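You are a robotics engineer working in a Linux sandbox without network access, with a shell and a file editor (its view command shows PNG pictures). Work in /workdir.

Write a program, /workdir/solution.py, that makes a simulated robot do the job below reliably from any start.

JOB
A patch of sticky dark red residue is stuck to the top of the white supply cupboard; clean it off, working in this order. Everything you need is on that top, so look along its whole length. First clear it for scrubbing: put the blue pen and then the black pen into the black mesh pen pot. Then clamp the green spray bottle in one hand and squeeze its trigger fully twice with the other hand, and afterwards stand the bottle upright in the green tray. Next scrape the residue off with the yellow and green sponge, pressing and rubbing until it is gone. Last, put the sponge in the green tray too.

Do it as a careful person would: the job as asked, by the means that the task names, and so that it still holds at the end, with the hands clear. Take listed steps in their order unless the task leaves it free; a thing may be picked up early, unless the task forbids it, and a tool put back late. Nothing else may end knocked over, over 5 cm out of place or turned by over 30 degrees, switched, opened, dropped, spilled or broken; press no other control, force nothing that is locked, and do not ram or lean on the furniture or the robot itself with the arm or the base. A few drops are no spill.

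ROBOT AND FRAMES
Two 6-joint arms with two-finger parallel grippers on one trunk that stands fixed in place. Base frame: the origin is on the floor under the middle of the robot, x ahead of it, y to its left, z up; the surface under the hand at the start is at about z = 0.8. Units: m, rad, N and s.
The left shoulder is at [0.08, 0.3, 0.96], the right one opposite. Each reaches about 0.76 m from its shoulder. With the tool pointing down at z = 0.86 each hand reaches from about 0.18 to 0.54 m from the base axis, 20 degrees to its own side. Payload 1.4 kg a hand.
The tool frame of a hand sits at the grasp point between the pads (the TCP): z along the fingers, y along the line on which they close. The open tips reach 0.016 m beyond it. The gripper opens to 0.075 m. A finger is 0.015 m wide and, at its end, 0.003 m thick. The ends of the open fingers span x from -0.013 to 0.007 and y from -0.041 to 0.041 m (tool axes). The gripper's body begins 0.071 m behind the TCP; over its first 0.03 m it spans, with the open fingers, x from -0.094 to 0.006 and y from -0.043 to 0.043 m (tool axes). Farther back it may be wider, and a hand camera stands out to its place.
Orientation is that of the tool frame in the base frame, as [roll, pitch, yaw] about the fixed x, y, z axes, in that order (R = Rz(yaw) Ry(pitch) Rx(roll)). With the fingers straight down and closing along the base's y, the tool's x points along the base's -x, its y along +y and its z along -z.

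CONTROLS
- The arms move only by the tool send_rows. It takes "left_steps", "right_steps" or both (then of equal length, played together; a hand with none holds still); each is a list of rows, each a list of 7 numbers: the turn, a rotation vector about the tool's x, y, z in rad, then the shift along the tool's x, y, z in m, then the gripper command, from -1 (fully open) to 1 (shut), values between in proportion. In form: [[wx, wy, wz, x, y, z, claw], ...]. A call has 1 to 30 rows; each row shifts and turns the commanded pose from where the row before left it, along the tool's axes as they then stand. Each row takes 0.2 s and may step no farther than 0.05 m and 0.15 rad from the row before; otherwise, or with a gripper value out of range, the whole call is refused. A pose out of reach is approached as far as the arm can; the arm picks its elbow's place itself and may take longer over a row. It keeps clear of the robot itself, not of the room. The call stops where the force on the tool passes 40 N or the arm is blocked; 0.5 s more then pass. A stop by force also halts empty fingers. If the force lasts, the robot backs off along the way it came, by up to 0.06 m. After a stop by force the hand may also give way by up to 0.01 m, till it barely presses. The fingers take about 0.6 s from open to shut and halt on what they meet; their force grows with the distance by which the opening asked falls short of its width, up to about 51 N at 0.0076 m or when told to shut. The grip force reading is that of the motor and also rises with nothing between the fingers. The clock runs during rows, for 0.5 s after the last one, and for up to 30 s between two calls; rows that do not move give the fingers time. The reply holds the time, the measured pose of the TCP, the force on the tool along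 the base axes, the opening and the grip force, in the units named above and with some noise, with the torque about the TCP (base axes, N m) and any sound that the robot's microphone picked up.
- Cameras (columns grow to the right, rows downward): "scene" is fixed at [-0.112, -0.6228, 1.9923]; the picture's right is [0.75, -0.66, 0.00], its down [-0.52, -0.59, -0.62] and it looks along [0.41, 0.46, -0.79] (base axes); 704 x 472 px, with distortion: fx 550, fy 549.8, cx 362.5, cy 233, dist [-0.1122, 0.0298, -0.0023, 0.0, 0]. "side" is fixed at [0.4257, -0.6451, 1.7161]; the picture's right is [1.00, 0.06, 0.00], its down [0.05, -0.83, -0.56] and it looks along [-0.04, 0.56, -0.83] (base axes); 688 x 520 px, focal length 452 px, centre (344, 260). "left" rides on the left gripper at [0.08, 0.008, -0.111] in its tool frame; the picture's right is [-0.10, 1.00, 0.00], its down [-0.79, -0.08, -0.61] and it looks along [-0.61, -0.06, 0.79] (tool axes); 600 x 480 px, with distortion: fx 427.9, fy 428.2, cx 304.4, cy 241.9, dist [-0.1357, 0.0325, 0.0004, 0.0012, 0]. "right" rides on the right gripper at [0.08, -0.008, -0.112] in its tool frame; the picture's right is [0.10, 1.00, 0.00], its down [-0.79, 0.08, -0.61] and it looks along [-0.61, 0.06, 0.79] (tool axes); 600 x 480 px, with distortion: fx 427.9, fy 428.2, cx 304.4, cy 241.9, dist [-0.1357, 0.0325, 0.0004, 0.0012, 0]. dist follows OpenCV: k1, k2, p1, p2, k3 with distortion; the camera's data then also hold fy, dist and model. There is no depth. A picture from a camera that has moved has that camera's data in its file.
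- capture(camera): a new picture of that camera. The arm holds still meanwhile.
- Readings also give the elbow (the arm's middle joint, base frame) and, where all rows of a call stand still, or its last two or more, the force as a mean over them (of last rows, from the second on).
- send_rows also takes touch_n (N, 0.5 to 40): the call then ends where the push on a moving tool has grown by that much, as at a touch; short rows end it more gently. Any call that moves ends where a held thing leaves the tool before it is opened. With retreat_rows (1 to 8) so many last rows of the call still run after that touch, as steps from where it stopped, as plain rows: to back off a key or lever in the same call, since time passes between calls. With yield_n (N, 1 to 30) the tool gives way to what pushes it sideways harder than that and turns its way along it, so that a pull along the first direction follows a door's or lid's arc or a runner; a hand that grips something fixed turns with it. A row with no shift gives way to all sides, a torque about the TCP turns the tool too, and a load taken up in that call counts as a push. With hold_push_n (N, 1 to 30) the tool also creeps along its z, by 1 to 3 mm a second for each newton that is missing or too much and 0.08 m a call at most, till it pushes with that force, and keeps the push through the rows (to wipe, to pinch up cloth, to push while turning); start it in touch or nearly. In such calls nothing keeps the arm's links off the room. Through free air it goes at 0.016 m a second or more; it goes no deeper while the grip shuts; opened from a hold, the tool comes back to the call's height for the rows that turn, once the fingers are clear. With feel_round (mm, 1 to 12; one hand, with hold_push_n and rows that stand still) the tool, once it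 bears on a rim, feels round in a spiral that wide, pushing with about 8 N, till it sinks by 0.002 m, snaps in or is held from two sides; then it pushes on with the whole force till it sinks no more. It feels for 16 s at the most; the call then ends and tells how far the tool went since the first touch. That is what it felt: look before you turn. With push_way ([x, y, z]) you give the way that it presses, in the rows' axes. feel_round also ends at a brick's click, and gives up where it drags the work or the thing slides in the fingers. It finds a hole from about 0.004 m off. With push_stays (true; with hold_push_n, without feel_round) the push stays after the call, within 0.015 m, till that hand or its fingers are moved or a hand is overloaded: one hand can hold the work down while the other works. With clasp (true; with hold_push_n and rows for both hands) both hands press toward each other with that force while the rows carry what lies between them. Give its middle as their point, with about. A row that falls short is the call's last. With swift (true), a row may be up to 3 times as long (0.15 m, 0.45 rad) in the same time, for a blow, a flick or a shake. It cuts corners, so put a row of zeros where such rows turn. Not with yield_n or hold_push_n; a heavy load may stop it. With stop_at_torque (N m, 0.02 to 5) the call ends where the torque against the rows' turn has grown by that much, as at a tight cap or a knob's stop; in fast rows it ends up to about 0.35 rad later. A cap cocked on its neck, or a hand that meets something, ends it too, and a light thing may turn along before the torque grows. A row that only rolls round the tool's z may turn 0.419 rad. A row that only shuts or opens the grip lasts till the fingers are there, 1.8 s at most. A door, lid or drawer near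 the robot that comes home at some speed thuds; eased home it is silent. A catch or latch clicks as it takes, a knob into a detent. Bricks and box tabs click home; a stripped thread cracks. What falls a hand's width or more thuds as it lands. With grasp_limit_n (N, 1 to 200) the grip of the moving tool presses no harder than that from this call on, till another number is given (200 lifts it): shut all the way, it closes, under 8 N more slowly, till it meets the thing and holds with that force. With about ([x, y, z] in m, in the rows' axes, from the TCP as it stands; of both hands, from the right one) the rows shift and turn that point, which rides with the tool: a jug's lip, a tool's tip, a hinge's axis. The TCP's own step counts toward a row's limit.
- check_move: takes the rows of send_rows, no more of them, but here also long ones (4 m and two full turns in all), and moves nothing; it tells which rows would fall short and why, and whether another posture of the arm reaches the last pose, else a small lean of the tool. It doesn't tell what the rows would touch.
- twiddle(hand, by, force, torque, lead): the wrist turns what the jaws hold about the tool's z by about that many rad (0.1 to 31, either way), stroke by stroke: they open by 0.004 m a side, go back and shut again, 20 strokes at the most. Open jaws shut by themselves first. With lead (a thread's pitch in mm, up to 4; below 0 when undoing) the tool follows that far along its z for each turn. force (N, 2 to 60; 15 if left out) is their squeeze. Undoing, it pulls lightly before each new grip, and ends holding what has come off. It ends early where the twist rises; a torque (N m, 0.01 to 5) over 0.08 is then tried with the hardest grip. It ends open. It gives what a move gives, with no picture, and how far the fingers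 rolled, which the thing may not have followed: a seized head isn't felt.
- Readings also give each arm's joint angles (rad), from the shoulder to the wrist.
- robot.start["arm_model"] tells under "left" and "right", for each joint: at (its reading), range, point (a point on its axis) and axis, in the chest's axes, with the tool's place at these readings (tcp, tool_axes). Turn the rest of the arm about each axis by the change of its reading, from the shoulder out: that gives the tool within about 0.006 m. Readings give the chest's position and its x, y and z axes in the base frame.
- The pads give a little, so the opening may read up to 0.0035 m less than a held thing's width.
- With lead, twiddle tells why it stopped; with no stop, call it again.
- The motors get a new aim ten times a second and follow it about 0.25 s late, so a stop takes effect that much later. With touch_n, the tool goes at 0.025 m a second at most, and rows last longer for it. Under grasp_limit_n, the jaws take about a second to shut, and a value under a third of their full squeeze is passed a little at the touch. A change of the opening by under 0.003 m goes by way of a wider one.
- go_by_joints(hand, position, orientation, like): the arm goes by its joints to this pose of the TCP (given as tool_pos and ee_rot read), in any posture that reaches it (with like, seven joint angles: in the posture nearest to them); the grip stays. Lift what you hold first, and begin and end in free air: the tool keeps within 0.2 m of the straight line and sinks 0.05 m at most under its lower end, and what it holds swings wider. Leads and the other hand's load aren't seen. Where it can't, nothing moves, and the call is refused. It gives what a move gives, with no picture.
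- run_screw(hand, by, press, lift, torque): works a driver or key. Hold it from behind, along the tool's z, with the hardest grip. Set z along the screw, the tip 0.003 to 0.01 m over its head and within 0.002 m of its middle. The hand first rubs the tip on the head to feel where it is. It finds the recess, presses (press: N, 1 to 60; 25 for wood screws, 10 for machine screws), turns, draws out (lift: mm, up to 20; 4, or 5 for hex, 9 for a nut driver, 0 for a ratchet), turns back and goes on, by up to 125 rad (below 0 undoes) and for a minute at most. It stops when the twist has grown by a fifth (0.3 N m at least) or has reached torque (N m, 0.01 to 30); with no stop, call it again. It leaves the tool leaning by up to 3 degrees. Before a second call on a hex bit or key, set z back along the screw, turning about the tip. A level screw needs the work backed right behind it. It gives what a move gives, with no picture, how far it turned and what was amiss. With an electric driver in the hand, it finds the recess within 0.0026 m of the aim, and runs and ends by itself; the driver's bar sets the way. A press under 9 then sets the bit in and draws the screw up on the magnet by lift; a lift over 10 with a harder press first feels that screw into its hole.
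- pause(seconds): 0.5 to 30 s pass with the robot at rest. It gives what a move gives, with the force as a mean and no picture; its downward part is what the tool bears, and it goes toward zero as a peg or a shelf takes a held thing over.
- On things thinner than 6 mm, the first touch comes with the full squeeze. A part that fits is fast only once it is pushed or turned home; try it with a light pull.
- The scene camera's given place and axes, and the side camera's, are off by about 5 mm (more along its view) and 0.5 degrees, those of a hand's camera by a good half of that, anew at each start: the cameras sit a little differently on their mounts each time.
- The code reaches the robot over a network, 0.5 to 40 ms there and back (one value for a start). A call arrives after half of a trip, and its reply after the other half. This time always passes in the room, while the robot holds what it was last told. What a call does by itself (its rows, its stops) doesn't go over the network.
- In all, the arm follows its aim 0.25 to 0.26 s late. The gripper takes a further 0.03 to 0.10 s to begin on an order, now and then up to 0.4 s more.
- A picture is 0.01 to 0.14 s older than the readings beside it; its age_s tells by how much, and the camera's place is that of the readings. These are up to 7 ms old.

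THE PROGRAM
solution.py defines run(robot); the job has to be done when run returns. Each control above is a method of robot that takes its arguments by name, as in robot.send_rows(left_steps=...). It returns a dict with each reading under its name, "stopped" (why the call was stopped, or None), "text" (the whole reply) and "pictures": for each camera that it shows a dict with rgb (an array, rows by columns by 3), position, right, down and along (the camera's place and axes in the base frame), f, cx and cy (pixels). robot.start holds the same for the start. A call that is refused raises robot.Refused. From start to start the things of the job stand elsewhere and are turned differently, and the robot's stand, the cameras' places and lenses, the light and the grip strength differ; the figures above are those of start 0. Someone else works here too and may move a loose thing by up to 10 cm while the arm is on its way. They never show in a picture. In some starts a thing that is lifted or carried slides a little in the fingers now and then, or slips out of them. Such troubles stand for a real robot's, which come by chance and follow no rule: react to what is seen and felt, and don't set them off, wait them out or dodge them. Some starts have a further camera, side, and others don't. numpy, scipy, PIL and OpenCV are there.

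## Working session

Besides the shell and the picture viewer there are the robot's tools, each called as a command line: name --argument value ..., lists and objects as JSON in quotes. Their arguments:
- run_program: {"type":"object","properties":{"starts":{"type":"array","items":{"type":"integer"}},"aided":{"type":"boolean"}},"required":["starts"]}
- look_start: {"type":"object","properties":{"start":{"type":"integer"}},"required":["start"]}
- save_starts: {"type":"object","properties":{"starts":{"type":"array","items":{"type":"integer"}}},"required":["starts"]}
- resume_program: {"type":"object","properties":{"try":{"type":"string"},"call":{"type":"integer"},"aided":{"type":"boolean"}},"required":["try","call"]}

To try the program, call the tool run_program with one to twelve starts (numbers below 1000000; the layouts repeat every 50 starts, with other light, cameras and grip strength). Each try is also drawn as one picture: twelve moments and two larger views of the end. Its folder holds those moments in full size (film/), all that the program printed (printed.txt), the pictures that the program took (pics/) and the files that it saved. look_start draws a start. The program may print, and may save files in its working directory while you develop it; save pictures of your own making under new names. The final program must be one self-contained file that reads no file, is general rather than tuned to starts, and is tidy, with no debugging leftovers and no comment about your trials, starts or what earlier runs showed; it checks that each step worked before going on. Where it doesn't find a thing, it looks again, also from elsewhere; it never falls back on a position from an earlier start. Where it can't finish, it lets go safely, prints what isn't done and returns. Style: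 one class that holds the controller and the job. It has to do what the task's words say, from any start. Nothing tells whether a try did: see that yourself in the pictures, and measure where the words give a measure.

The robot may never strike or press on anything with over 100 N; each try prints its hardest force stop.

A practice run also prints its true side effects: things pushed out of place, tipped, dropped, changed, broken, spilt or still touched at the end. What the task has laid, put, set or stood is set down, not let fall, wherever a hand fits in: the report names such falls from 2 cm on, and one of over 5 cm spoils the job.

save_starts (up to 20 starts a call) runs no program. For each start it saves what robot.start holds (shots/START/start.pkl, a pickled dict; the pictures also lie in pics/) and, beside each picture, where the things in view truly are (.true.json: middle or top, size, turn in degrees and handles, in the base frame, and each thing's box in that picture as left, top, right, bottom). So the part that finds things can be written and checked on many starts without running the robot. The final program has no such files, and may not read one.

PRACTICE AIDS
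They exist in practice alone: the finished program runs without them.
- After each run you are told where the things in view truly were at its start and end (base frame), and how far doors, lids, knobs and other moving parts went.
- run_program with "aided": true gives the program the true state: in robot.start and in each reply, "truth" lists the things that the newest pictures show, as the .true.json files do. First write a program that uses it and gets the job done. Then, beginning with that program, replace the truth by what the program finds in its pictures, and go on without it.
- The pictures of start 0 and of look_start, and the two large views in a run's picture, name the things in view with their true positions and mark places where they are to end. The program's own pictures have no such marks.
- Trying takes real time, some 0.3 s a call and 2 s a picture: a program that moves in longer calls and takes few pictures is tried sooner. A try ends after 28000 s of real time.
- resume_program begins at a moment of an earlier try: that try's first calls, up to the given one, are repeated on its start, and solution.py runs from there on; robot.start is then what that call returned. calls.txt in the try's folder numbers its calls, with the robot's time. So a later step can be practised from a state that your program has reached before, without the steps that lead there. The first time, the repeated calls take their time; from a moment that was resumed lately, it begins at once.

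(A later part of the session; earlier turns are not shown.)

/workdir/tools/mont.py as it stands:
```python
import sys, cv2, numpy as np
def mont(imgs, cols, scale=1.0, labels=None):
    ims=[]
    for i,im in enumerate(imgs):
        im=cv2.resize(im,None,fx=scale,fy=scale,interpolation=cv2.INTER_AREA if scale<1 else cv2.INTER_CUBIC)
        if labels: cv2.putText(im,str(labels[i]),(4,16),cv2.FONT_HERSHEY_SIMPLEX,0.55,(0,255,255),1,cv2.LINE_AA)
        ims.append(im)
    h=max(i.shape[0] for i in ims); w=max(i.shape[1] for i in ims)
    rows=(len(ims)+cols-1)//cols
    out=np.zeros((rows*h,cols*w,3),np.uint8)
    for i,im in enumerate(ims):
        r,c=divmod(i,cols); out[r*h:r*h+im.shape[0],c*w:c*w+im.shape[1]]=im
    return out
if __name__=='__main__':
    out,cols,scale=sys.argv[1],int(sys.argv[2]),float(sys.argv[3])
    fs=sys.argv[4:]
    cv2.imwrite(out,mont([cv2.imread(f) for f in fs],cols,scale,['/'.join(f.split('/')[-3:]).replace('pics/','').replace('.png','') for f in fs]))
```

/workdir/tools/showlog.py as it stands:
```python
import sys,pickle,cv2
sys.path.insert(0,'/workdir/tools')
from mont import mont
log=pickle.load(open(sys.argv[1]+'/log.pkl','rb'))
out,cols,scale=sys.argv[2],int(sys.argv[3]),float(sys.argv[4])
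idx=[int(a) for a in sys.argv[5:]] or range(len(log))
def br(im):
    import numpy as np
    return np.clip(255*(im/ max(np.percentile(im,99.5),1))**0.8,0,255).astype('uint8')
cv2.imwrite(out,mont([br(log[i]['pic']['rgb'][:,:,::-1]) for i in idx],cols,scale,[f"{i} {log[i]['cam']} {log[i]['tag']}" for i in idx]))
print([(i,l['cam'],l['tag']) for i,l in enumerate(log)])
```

run_program --starts '[0]' --aided true

```text
start 0: the program ran to its end; ended at 37 s after 40 calls; force stops 0; side effects: spray is still touched; spray trigger is still touched; picture: runs/008_start0/film.png
truly, at the start (base frame, m): pen middle [0.406, 0.206, 0.805], turned 28.0 degrees; pen pot middle [0.664, 0.173, 0.849], turned 0.0 degrees; pen middle [0.372, 0.027, 0.805], turned 56.0 degrees; small spray bottle middle [0.448, -0.1, 0.912], turned -180.0 degrees; small spray bottle trigger middle [0.479, -0.1, 0.98], turned to -0.0 degrees (shut 0.0, open 20.0); returns tray top [0.624, -0.085, 0.803], turned 2.0 degrees; sponge middle [0.427, -0.447, 0.816]; returns tray middle [0.624, -0.085, 0.825], turned -178.0 degrees; packed tray middle [0.476, 0.5, 0.755], turned -90.0 degrees; whiteboard wiper middle [0.62, -0.4, 0.814], turned -180.0 degrees; right supply cupboard door middle [0.325, -0.299, 0.541], turned to 0.0 degrees (shut 0.0, open 108.0); left supply cupboard door middle [0.325, 0.099, 0.541], turned to 0.0 degrees (shut 0.0, open 108.0)
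truly, at the end (base frame, m): pen middle [0.406, 0.206, 0.805], turned 28.0 degrees; pen pot middle [0.664, 0.173, 0.849], turned 0.0 degrees; pen middle [0.372, 0.027, 0.805], turned 56.0 degrees; small spray bottle middle [0.444, -0.021, 0.945], turned 138.0 degrees; small spray bottle trigger middle [0.465, -0.044, 1.012], turned to -0.0 degrees (shut 0.0, open 20.0); returns tray top [0.624, -0.085, 0.803], turned 2.0 degrees; sponge middle [0.427, -0.447, 0.816]; returns tray middle [0.624, -0.085, 0.825], turned -178.0 degrees
truly, parts that move: small spray bottle trigger turns from 0 (shut) to 20 (open) degrees: -0 at the start, -0 to -0 on the way, -0 at the end; right supply cupboard door turns from 0 (shut) to 108 (open) degrees: 0 at the start, 0 to 0 on the way, 0 at the end; left supply cupboard door turns from 0 (shut) to 108 (open) degrees: 0 at the start, 0 to 0 on the way, 0 at the end
 0.001 -0.042 -0.01  -0.012 -0.01   0.002] [4.6, -8.3, 1.0]
  settle left [ 5.6 -4.2 13.1] [-0.    -0.009 -0.01  -0.035 -0.015  0.005] bias [ 0.001 -0.052 -0.019 -0.047 -0.025  0.008] [1.4, -3.6, -4.1]
  settle left [ 2.4 -0.3  3. ] [-0.     0.002 -0.007 -0.007 -0.015 -0.005] bias [ 0.001 -0.05  -0.026 -0.053 -0.04   0.003] [5.5, -11.4, -0.5]
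  settle left [ 1.4 -0.6  2.3] [-0.    -0.    -0.005 -0.005 -0.009 -0.004] bias [ 0.001 -0.05  -0.03  -0.058 -0.05  -0.001] [0.8, -0.9, -6.0]
  settle left [-1.2 -7.9 -0.2] [ 0.002  0.008  0.002 -0.025  0.05   0.006] bias [ 0.003 -0.042 -0.028 -0.083  0.     0.005] [6.2, -6.0, -2.2]
  settle left [ 1.2 -2.6 -1.4] [ 0.     0.008  0.001 -0.013  0.006 -0.001] bias [ 0.003 -0.035 -0.028 -0.097  0.006  0.005] [0.1, -1.6, -3.5]
  settle left [-0.5 -0.4 -3.5] [ 0.     0.008 -0.003  0.007  0.004 -0.005] bias [ 0.003 -0.027 -0.031 -0.09   0.009  0.   ] [1.3, -2.8, -3.7]
  settle left [ 0.6  0.1 -3.3] [ 0.     0.008 -0.003  0.007 -0.004 -0.005] bias [ 0.004 -0.019 -0.034 -0.083  0.005 -0.005] [2.0, -2.8, -2.5]
  settle right [2.9 1.8 0.3] [ 0.009  0.008 -0.013  0.007  0.018 -0.003] bias [ 0.01   0.006 -0.008 -0.003  0.012 -0.   ] [-3.3, -3.7, 2.4]
  settle right [ 0.6 -0.5  1.2] [-0.    -0.008 -0.002  0.014  0.004 -0.003] bias [ 0.01  -0.002 -0.01   0.011  0.016 -0.004] [-2.7, -2.5, -1.8]
  settle right [3.4 0.3 1.9] [-0.001  0.002 -0.014  0.014  0.002 -0.005] bias [ 0.009  0.008 -0.023  0.01   0.014 -0.005] [-5.4, -5.1, -2.1]
  settle right [ 1.3 -0.5  1.2] [-0.001  0.002 -0.002 -0.002  0.002 -0.005] bias [ 0.007  0.01  -0.025  0.008  0.016 -0.01 ] [-5.3, -5.2, 1.0]
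  settle right [ 0.7 -0.7  1.1] [-0.003  0.002  0.002 -0.009 -0.002 -0.   ] bias [ 0.004  0.012 -0.024 -0.001  0.013 -0.011] [-5.0, -5.0, 0.6]
grip right 0.0597 0.1 [-4.5, -2.9, 0.7] []
grip right 0.0533 1.4 [-5.9, -4.2, -0.5] []
grip right 0.0451 0.1 [-6.0, -3.3, -0.2] []
grip right 0.0327 50.7 [-4.5, -4.3, 0.2] []
grip right 0.0751 0.0 [-6.0, -3.0, 0.8] []
lift [([0.428, -0.072, 0.94], 180.0, 1), -0.0]
pre [([0.425, -0.038, 0.943], 135.0, 0), -0.0]
near [([0.425, -0.037, 0.943], 135.0, 0), -0.0]
near [([0.425, -0.037, 0.943], 135.0, 0), -0.0]
at [([0.447, -0.013, 0.943], 140.0, 3), -0.0]
at [([0.447, -0.013, 0.943], 140.0, 3), -0.0]
-0.6 [([0.445, -0.013, 0.942], 140.0, 3), -0.0]
-0.4 [([0.445, -0.012, 0.942], 140.0, 3), -0.0]
-0.2 [([0.441, -0.02, 0.943], 138.0, 2), -0.0]
1 [([0.441, -0.022, 0.943], 138.0, 2), -0.0]
-1 [([0.444, -0.021, 0.945], 138.0, 2), -0.0]
```

```bash
cd /workdir; python3 tools/showlog.py runs/008_start0 view/a.png 3 0.8 1 2 3 4 5 7 8 9 10; head -12 runs/008_start0/printed.txt
```

```text
[(0, 'left', 'lift'), (1, 'right', 'pre'), (2, 'right', 'near'), (3, 'left', 'near'), (4, 'right', 'at'), (5, 'left', 'at'), (6, 'right', '-0.6'), (7, 'right', '-0.4'), (8, 'right', '-0.2'), (9, 'right', '1'), (10, 'right', '-1')]
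  settle left [ 2.5  0.1 -4.8] [ 0.009  0.015 -0.013  0.008  0.02   0.016] bias [ 0.006  0.014  0.005 -0.009  0.011  0.009] [-0.8, 0.0, 2.3]
  settle left [-0.8  0.1  4.4] [-0.002 -0.001 -0.015  0.015 -0.002 -0.005] bias [ 0.004  0.013 -0.009  0.007  0.008  0.004] [-3.0, 5.6, -2.1]
  settle left [-0.1 -0.1  2.9] [-0.    -0.003 -0.006  0.006 -0.002 -0.005] bias [ 0.004  0.01  -0.015  0.013  0.006 -0.001] [-1.8, 3.6, -1.7]
  settle left [ 0.6 -0.2 -0.3] [-0.    -0.005  0.013 -0.017 -0.002  0.002] bias [ 0.003  0.005 -0.002 -0.003  0.004  0.001] [-6.2, 11.0, -3.8]
grip left 0.0239 51.0 [-1.5, 4.2, -0.6] []
  settle left [ 0.8  0.8 27.6] [-0.002 -0.052  0.005 -0.026 -0.016  0.003] bias [ 0.001 -0.042 -0.01  -0.012 -0.01   0.002] [4.6, -8.3, 1.0]
  settle left [ 5.6 -4.2 13.1] [-0.    -0.009 -0.01  -0.035 -0.015  0.005] bias [ 0.001 -0.052 -0.019 -0.047 -0.025  0.008] [1.4, -3.6, -4.1]
  settle left [ 2.4 -0.3  3. ] [-0.     0.002 -0.007 -0.007 -0.015 -0.005] bias [ 0.001 -0.05  -0.026 -0.053 -0.04   0.003] [5.5, -11.4, -0.5]
  settle left [ 1.4 -0.6  2.3] [-0.    -0.    -0.005 -0.005 -0.009 -0.004] bias [ 0.001 -0.05  -0.03  -0.058 -0.05  -0.001] [0.8, -0.9, -6.0]
  settle left [-1.2 -7.9 -0.2] [ 0.002  0.008  0.002 -0.025  0.05   0.006] bias [ 0.003 -0.042 -0.028 -0.083  0.     0.005] [6.2, -6.0, -2.2]
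  settle left [ 1.2 -2.6 -1.4] [ 0.     0.008  0.001 -0.013  0.006 -0.001] bias [ 0.003 -0.035 -0.028 -0.097  0.006  0.005] [0.1, -1.6, -3.5]
  settle left [-0.5 -0.4 -3.5] [ 0.     0.008 -0.003  0.007  0.004 -0.005] bias [ 0.003 -0.027 -0.031 -0.09   0.009  0.   ] [1.3, -2.8, -3.7]
```

View /workdir/view/a.png

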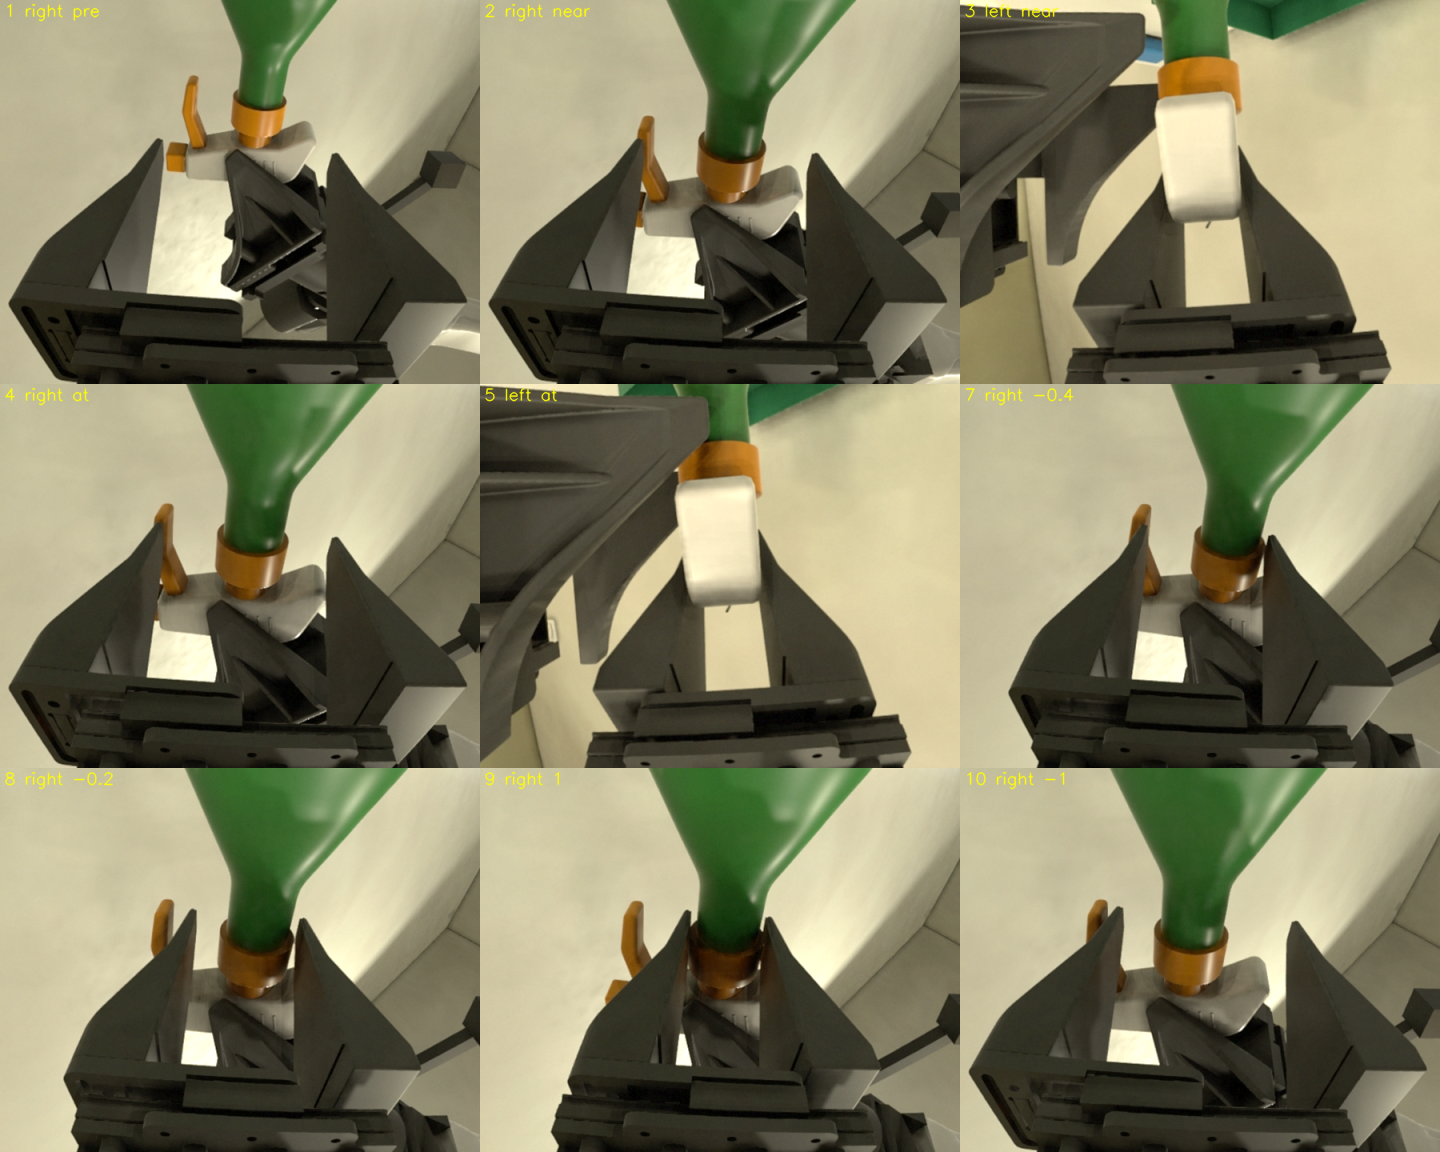

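```bash
cd /workdir; ls; ls tools runs shots | head -100; cat tools/base.py
```

```text
pics
runs
shots
solution.py
start0
tools
view
runs:
003_start0
004_start0
005_start0
005_start3
005_start9
006_start0
007_start0
008_start0

shots:
0
1
10
11
12
13
14
15
16
17
18
19
2
20
21
22
23
24
25
26
27
28
29
3
4
5
6
7
8
9

tools:
base.py
coll.py
exp1.py
exp2.py
exp3.py
exp4.py
fit2.py
fit3.py
fitcam.py
kin.py
mont.py
rect.py
showlog.py
import numpy as np, pickle, time
from scipy.spatial.transform import Rotation as Rot
VERB=0
SIDE={'left':-1.0,'right':1.0}
LOW=np.array([-2.5,-1.536,0.035,-1.536,-1.536,-2.059]); HIGH=np.array([2.5,2.059,3.054,1.536,1.536,2.059])
UPPER=0.264; FORE=np.hypot(0.245,0.06); KINK=np.arctan2(0.06,0.245); WRIST=0.074; TCP=np.array([0.044,0,0.1663])
def rot(axis,a):
    a=np.asarray(a,float); c,s=np.cos(a),np.sin(a); R=np.zeros(a.shape+(3,3)); i,j=(axis+1)%3,(axis+2)%3
    R[...,axis,axis]=1;R[...,i,i]=c;R[...,j,j]=c;R[...,i,j]=-s;R[...,j,i]=s; return R
def canon(hand,j):
    s=SIDE[hand]; return np.array([s*j[0],j[1],j[3],j[4],s*(j[5]-np.pi/2),s*j[6]])
def chain(hand,q):
    q=np.asarray(q,float); Z=rot(2,q[...,0]); base=np.array([0.06,-0.3*SIDE[hand],0.96])
    sh=base+0.02*Z[...,0]; R1=Z@rot(1,q[...,1]); el=sh+UPPER*R1[...,2]
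    R2=Z@rot(1,q[...,1]+q[...,2]); j4=el+0.245*R2[...,2]-0.06*R2[...,0]
    R3=Z@rot(1,q[...,1]+q[...,2]+q[...,3]); w=j4+WRIST*R3[...,2]
    R4=R3@rot(0,q[...,4]); R=R4@rot(2,q[...,5])
    return [(sh,R1),(el,R2),(j4,R3),(w,R4),(w+R@TCP,R)]
def fk(hand,q): return chain(hand,q)[-1]
def ik(hand,p,R):
    p=np.asarray(p,float); w=p-R@TCP-np.array([0.06,-0.3*SIDE[hand],0.96])
    th=np.arctan2(w[...,1],w[...,0]); M=rot(2,-th)@R
    c=np.arcsin(np.clip(-M[...,1,2],-1,1)); phi=np.arctan2(M[...,0,2],M[...,2,2]); phi=(phi+0.8)%(2*np.pi)-0.8
    b=np.arctan2(M[...,1,0],M[...,1,1])
    r=np.hypot(w[...,0],w[...,1])-0.02-WRIST*np.sin(phi); z=w[...,2]-WRIST*np.cos(phi); d=np.hypot(r,z)
    k=(d*d-UPPER**2-FORE**2)/(2*UPPER*FORE); e=np.arccos(np.clip(k,-1,1))
    q2=np.arctan2(r,z)-np.arctan2(FORE*np.sin(e),UPPER+FORE*np.cos(e)); q3=e+KINK
    q=np.stack([th,q2,q3,phi-q2-q3,c,b],-1)
    m=np.minimum(np.minimum(q-LOW,HIGH-q).min(-1),np.where(k<1,e-0.3,-k))
    return q,m
def frame(z,x):
    z=np.asarray(z,float);z=z/np.linalg.norm(z,axis=-1,keepdims=True);x=np.asarray(x,float)
    x=x-(x*z).sum(-1,keepdims=True)*z;x=x/np.linalg.norm(x,axis=-1,keepdims=True)
    return np.stack([x,np.cross(z,x),z],-1)
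class Bot:
    def __init__(s,robot):
        s.robot=robot;s.r=robot.start;s.claw={'left':-1,'right':-1};s.log=[];s.cmd={h:s.pose(h) for h in SIDE}
    def q(s,h): return canon(h,s.r[h+'_joint angles'])
    def pose(s,h): return np.array(s.r[h+'_tool_pos']),Rot.from_euler('xyz',s.r[h+'_ee_rot']).as_matrix()
    def rows(s,h,poses):
        p0,R0=s.cmd[h];out=[]
        for p,R in poses:
            out.append([*map(float,Rot.from_matrix(R0.T@R).as_rotvec()),*map(float,R0.T@(p-p0)),s.claw[h]]);p0,R0=p,R
        s.cmd[h]=(p0,R0);return out
    def send(s,rows,**kw):
        n=len(next(iter(rows.values())))
        for i in range(0,n,30):
            s.r=s.robot.send_rows(**{h+'_steps':r[i:i+30] for h,r in rows.items()},**kw)
            ex=[l for l in s.r['text'].split('\n') if not any(l.startswith(k) for k in('time','left_','right_','chest','left joints allow','right joints allow'))]
            if s.r['stopped'] or ex: print('  !',s.r['stopped'],ex)
        for h in (rows if VERB else ()):
            p,R=s.pose(h);print('  ',h,'err mm',np.round(1e3*(p-s.cmd[h][0]),1),'deg',np.round(np.degrees(Rot.from_matrix(R@s.cmd[h][1].T).as_rotvec()),1),'dq',np.round(s.q(h)-ik(h,*s.cmd[h])[0],3),'F',s.r[h+'_ft_force'])
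    def joints(s,**goal):
        q0={h:ik(h,*s.cmd[h])[0] for h in goal}
        n=1
        for h in goal:
            p,R=fk(h,np.linspace(q0[h],goal[h],41))
            n=max(n,int(np.ceil(40*max(np.linalg.norm(np.diff(p,axis=0),axis=1).max()/0.04,Rot.from_matrix(R[:-1].transpose(0,2,1)@R[1:]).magnitude().max()/0.13,np.abs(goal[h]-q0[h]).max()/40/0.15))))
        s.send({h:s.rows(h,list(zip(*fk(h,np.linspace(q0[h],goal[h],n+1)[1:])))) for h in goal})
    def line(s,h,p,R=None,step=0.03,**kw):
        p0,R0=s.cmd[h];R=R0 if R is None else R;w=Rot.from_matrix(R0.T@R).as_rotvec()
        n=max(1,int(np.ceil(max(np.linalg.norm(p-p0)/step,np.linalg.norm(w)/0.12))))
        s.send({h:s.rows(h,[(p0+(p-p0)*t,R0@Rot.from_rotvec(w*t).as_matrix()) for t in np.arange(1,n+1)/n])},**kw)
    def cap(s,c,tag=''):
        r=s.robot.capture(camera=c);s.log.append(dict(cam=c,tag=tag,pic=r['pictures'][c],truth=r.get('truth'),state={k:v for k,v in s.r.items() if k not in('pictures','truth','arm_model')},cmd=dict(s.cmd)));return r['pictures'][c]
    def save(s): pickle.dump(s.log,open('log.pkl','wb'))
```

```bash
cd /workdir; cat tools/coll.py tools/kin.py tools/mont.py tools/showlog.py tools/rect.py tools/fitcam.py
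```

```text
def hand_spheres(opening):
    g=opening/2
    finger=[(-0.001,0.002,0.010,0.007),(-0.002,0.003,0.0,0.007),(-0.013,0.003,-0.003,0.007),(-0.003,0.006,-0.014,0.009),(-0.021,0.006,-0.015,0.009),
            (-0.005,0.009,-0.031,0.011),(-0.022,0.009,-0.032,0.011),(-0.039,0.009,-0.033,0.011),
            (-0.008,0.013,-0.054,0.015),(-0.032,0.013,-0.054,0.015),(-0.056,0.013,-0.052,0.015),(-0.080,0.013,-0.058,0.015)]
    out=[(x,s*(g+y),z,r) for s in(-1,1) for x,y,z,r in finger]
    out+=[(x,y,-0.084,0.019) for x in(-0.010,-0.044,-0.078) for y in(-0.028,0,0.028)]
    out+=[(-0.044,0,-0.115,0.034),(-0.044,0,-0.145,0.034),(-0.08,0,-0.112,0.022)]
    out+=[(x,0.0,-0.123,0.011) for x in(0.0,0.02,0.04,0.06)]+[(0.087,0,-0.121,0.024)]
    return np.array(out)
LINKS=[np.array([(0,0,z,0.042) for z in(0.0,0.05,0.10,0.15,0.20)]+[(0,0,0.264,0.052)]),
       np.array([(-0.04,0,0.02,0.045)]+[(-0.06,0,z,0.038) for z in(0.06,0.11,0.16,0.2)]+[(-0.06,0,0.245,0.046)]),
       np.array([(-0.03,0,0.03,0.04),(-0.066,0,0.074,0.044)]),
       np.array([(0,0,0,0.038)])]
def spheres(hand,q,tool):
    out=[p[...,None,:]+S[:,:3]@np.swapaxes(R,-1,-2) for (p,R),S in zip(chain(hand,q),LINKS+[tool])]
    return np.concatenate(out,-2),np.concatenate([S[:,3] for S in LINKS+[tool]])
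def block(x,y,z0,z1,hx,hy,r=0.0,yaw=0.0): return (x,y,(z0+z1)/2,hx,hy,(z1-z0)/2,r,yaw)
def gaps(C,B):
    B=np.asarray(B);d=C[...,None,:]-B[:,:3];c,s=np.cos(B[:,7]),np.sin(B[:,7])
    u=np.abs(d[...,0]*c+d[...,1]*s)-B[:,3];v=np.abs(d[...,1]*c-d[...,0]*s)-B[:,4];w=np.abs(d[...,2])-B[:,5]
    f=np.hypot(np.maximum(u,0),np.maximum(v,0))+np.minimum(np.maximum(u,v),0)-B[:,6]
    return (np.hypot(np.maximum(f,0),np.maximum(w,0))+np.minimum(np.maximum(f,w),0)).min(-1)
def clearance(hand,q,B,tool):
    C,r=spheres(hand,q,tool);g=(gaps(C[...,1:,:],B)-r[1:]).min(-1)
    own=np.linalg.norm(C[...,15:,None,:]-C[...,None,:10,:],axis=-1)-r[15:,None]-r[:10]
    return np.minimum(g,own.min((-1,-2))+0.02)
import numpy as np
from scipy.spatial.transform import Rotation as Rot
def fk_model(m,q):
    T=np.eye(4)
    for i in range(7):
        a=np.array(m['axis'][i],float)
        if np.linalg.norm(a)<0.5: continue
        a/=np.linalg.norm(a); p=np.array(m['point'][i])
        R=Rot.from_rotvec(a*(q[i]-m['at'][i])).as_matrix()
        M=np.eye(4);M[:3,:3]=R;M[:3,3]=p-R@p
        T=T@M
    E=np.eye(4);E[:3,:3]=np.array(m['tool_axes']).T;E[:3,3]=m['tcp']
    T=T@E;T[2,3]+=0.96
    return T
def project(p,P):
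    d=np.atleast_2d(P)-p['position']
    x=d@p['right']/(d@p['along']);y=d@p['down']/(d@p['along'])
    if 'dist' in p:
        k1,k2,p1,p2,k3=p['dist'];r=x*x+y*y;g=1+k1*r+k2*r*r+k3*r**3
        x,y=x*g+2*p1*x*y+p2*(r+2*x*x),y*g+p1*(r+2*y*y)+2*p2*x*y
    return np.c_[p['cx']+p['f']*x,p['cy']+p.get('fy',p['f'])*y]
def corners(t):
    if 'size' in t and len(t['size'])==3:
        a=np.radians(t['yaw']);R=Rot.from_euler('z',a).as_matrix()
        s=np.array([[i,j,k] for i in(-.5,.5) for j in(-.5,.5) for k in(-.5,.5)])*t['size']
        return s@R.T+t['centre']
    if 'corners' in t:
        c=np.array(t['corners']);return np.r_[np.c_[c[:,:2],[0.8]*4],np.c_[c[:,:2],[t['top_z']]*4]]
import sys, cv2, numpy as np
def mont(imgs, cols, scale=1.0, labels=None):
    ims=[]
    for i,im in enumerate(imgs):
        im=cv2.resize(im,None,fx=scale,fy=scale,interpolation=cv2.INTER_AREA if scale<1 else cv2.INTER_CUBIC)
        if labels: cv2.putText(im,str(labels[i]),(4,16),cv2.FONT_HERSHEY_SIMPLEX,0.55,(0,255,255),1,cv2.LINE_AA)
        ims.append(im)
    h=max(i.shape[0] for i in ims); w=max(i.shape[1] for i in ims)
    rows=(len(ims)+cols-1)//cols
    out=np.zeros((rows*h,cols*w,3),np.uint8)
    for i,im in enumerate(ims):
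        r,c=divmod(i,cols); out[r*h:r*h+im.shape[0],c*w:c*w+im.shape[1]]=im
    return out
if __name__=='__main__':
    out,cols,scale=sys.argv[1],int(sys.argv[2]),float(sys.argv[3])
    fs=sys.argv[4:]
    cv2.imwrite(out,mont([cv2.imread(f) for f in fs],cols,scale,['/'.join(f.split('/')[-3:]).replace('pics/','').replace('.png','') for f in fs]))
import sys,pickle,cv2
sys.path.insert(0,'/workdir/tools')
from mont import mont
log=pickle.load(open(sys.argv[1]+'/log.pkl','rb'))
out,cols,scale=sys.argv[2],int(sys.argv[3]),float(sys.argv[4])
idx=[int(a) for a in sys.argv[5:]] or range(len(log))
def br(im):
    import numpy as np
    return np.clip(255*(im/ max(np.percentile(im,99.5),1))**0.8,0,255).astype('uint8')
cv2.imwrite(out,mont([br(log[i]['pic']['rgb'][:,:,::-1]) for i in idx],cols,scale,[f"{i} {log[i]['cam']} {log[i]['tag']}" for i in idx]))
print([(i,l['cam'],l['tag']) for i,l in enumerate(log)])
import numpy as np,cv2
from kin import project
def rect(pic,origin,ex,ey,xr,yr,res,grid=0.01,bright=True):
    xs=np.arange(xr[0],xr[1],res);ys=np.arange(yr[1],yr[0],-res)
    X,Y=np.meshgrid(xs,ys);P=np.array(origin)+X[...,None]*np.array(ex)+Y[...,None]*np.array(ey)
    uv=project(pic,P.reshape(-1,3)).reshape(*X.shape,2).astype(np.float32)
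    im=pic['rgb'][:,:,::-1]
    if bright: im=np.clip(255*(im/max(np.percentile(im,99.5),1))**0.7,0,255).astype('uint8')
    o=cv2.remap(im,uv[...,0],uv[...,1],cv2.INTER_CUBIC)
    if grid:
        g=o.copy()
        for x in np.arange(np.ceil(xr[0]/grid),xr[1]/grid)*grid:
            c=int(round((x-xr[0])/res));cv2.line(g,(c,0),(c,o.shape[0]),(255,0,0) if round(x/grid)%5==0 else (255,255,255),1)
        for y in np.arange(np.ceil(yr[0]/grid),yr[1]/grid)*grid:
            r=int(round((yr[1]-y)/res));cv2.line(g,(0,r),(o.shape[1],r),(255,0,0) if round(y/grid)%5==0 else (255,255,255),1)
        o=cv2.addWeighted(o,.7,g,.3,0)
        for x in np.arange(np.ceil(xr[0]/grid/2),xr[1]/grid/2)*grid*2: cv2.putText(o,f'{x*1000:.0f}',(int((x-xr[0])/res)-12,o.shape[0]-5),0,.4,(0,0,255),1,cv2.LINE_AA)
        for y in np.arange(np.ceil(yr[0]/grid/2),yr[1]/grid/2)*grid*2: cv2.putText(o,f'{y*1000:.0f}',(2,int((yr[1]-y)/res)+4),0,.4,(0,0,255),1,cv2.LINE_AA)
    return o
import sys;sys.path.insert(0,'/workdir/tools')
from base import *;from kin import project,corners;from mont import mont
import cv2,json
from scipy.optimize import least_squares
from scipy.ndimage import map_coordinates,gaussian_filter
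def rect3(c,sx,sy,yaw,z):
    R=rot(2,np.radians(yaw));return np.array([[a*sx/2,b*sy/2,0] for a,b in((-1,-1),(1,-1),(1,1),(-1,1))])@R.T+[c[0],c[1],z]
def segs(things):
    d={}
    for t in things:
        if 'top' not in t: d.setdefault(t['name'],t)
    S=[]
    def loop(P,inset=0):
        for i in range(len(P)):
            a,b=P[i],P[(i+1)%len(P)];u=(b-a)/np.linalg.norm(b-a);S.append((a+inset*u,b-inset*u))
    w=d['whiteboard wiper']['centre'];x0=w[0]-0.304;y0=w[1]-0.1
    loop(np.array([[x0,y0,.8],[x0+.418,y0,.8],[x0+.418,y0+.8,.8],[x0,y0+.8,.8]]))
    t=d['returns tray'];loop(rect3(t['centre'],.2,.26,t['yaw'],.85))
    loop(rect3([x0+.16,y0+1.0],.2,.26,-90,.78))
    loop(rect3(w,.11,.048,0,.827),0.006)
    c=np.array(d['sponge']['corners']);c[:,2]=0.831;loop(c,0.008)
    p=d['pen pot']['centre'];a=np.linspace(0,2*np.pi,17)[:-1];loop(np.c_[p[0]+.039*np.cos(a),p[1]+.039*np.sin(a),0*a+.897])
    for t in things:
        if t['name']=='pen':
            u=rot(2,np.radians(t['yaw']))[:,0];S.append((t['centre']-.071*u,t['centre']+.071*u))
    return S
def moved(pic,x):
    R=Rot.from_rotvec(x[:3]).as_matrix();p=dict(pic)
    for k in('right','down','along'):p[k]=R@pic[k]
    p['position']=pic['position']+x[3:6];return p
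def draw(pic,S,col=(0,0,255),im=None):
    if im is None:
        im=pic['rgb'][:,:,::-1];im=np.clip(255*(im/max(np.percentile(im,99.5),1))**0.8,0,255).astype('uint8').copy()
    for a,b in S:
        P=np.linspace(a,b,max(2,int(np.linalg.norm(a-b)/0.01)));d=P-pic['position'];z=d@pic['along']
        ok=(z>0.02)&(np.linalg.norm(d,axis=1)<1.5*z);uv=project(pic,P)
        for i in range(len(P)-1):
            if ok[i] and ok[i+1]: cv2.line(im,tuple((uv[i]*16).astype(int)),tuple((uv[i+1]*16).astype(int)),col,1,cv2.LINE_AA,4)
    return im
if __name__=='__main__':
    log=pickle.load(open(sys.argv[1]+'/log.pkl','rb'));s=sys.argv[1].split('start')[-1]
    S=segs(json.load(open(f'/workdir/shots/{s}/pics/000_scene.true.json'))['things'])
    idx=[int(a) for a in sys.argv[2:]]
    cv2.imwrite('/workdir/view/a.png',mont([draw(log[i]['pic'],S) for i in idx],3,1.0,idx))
```

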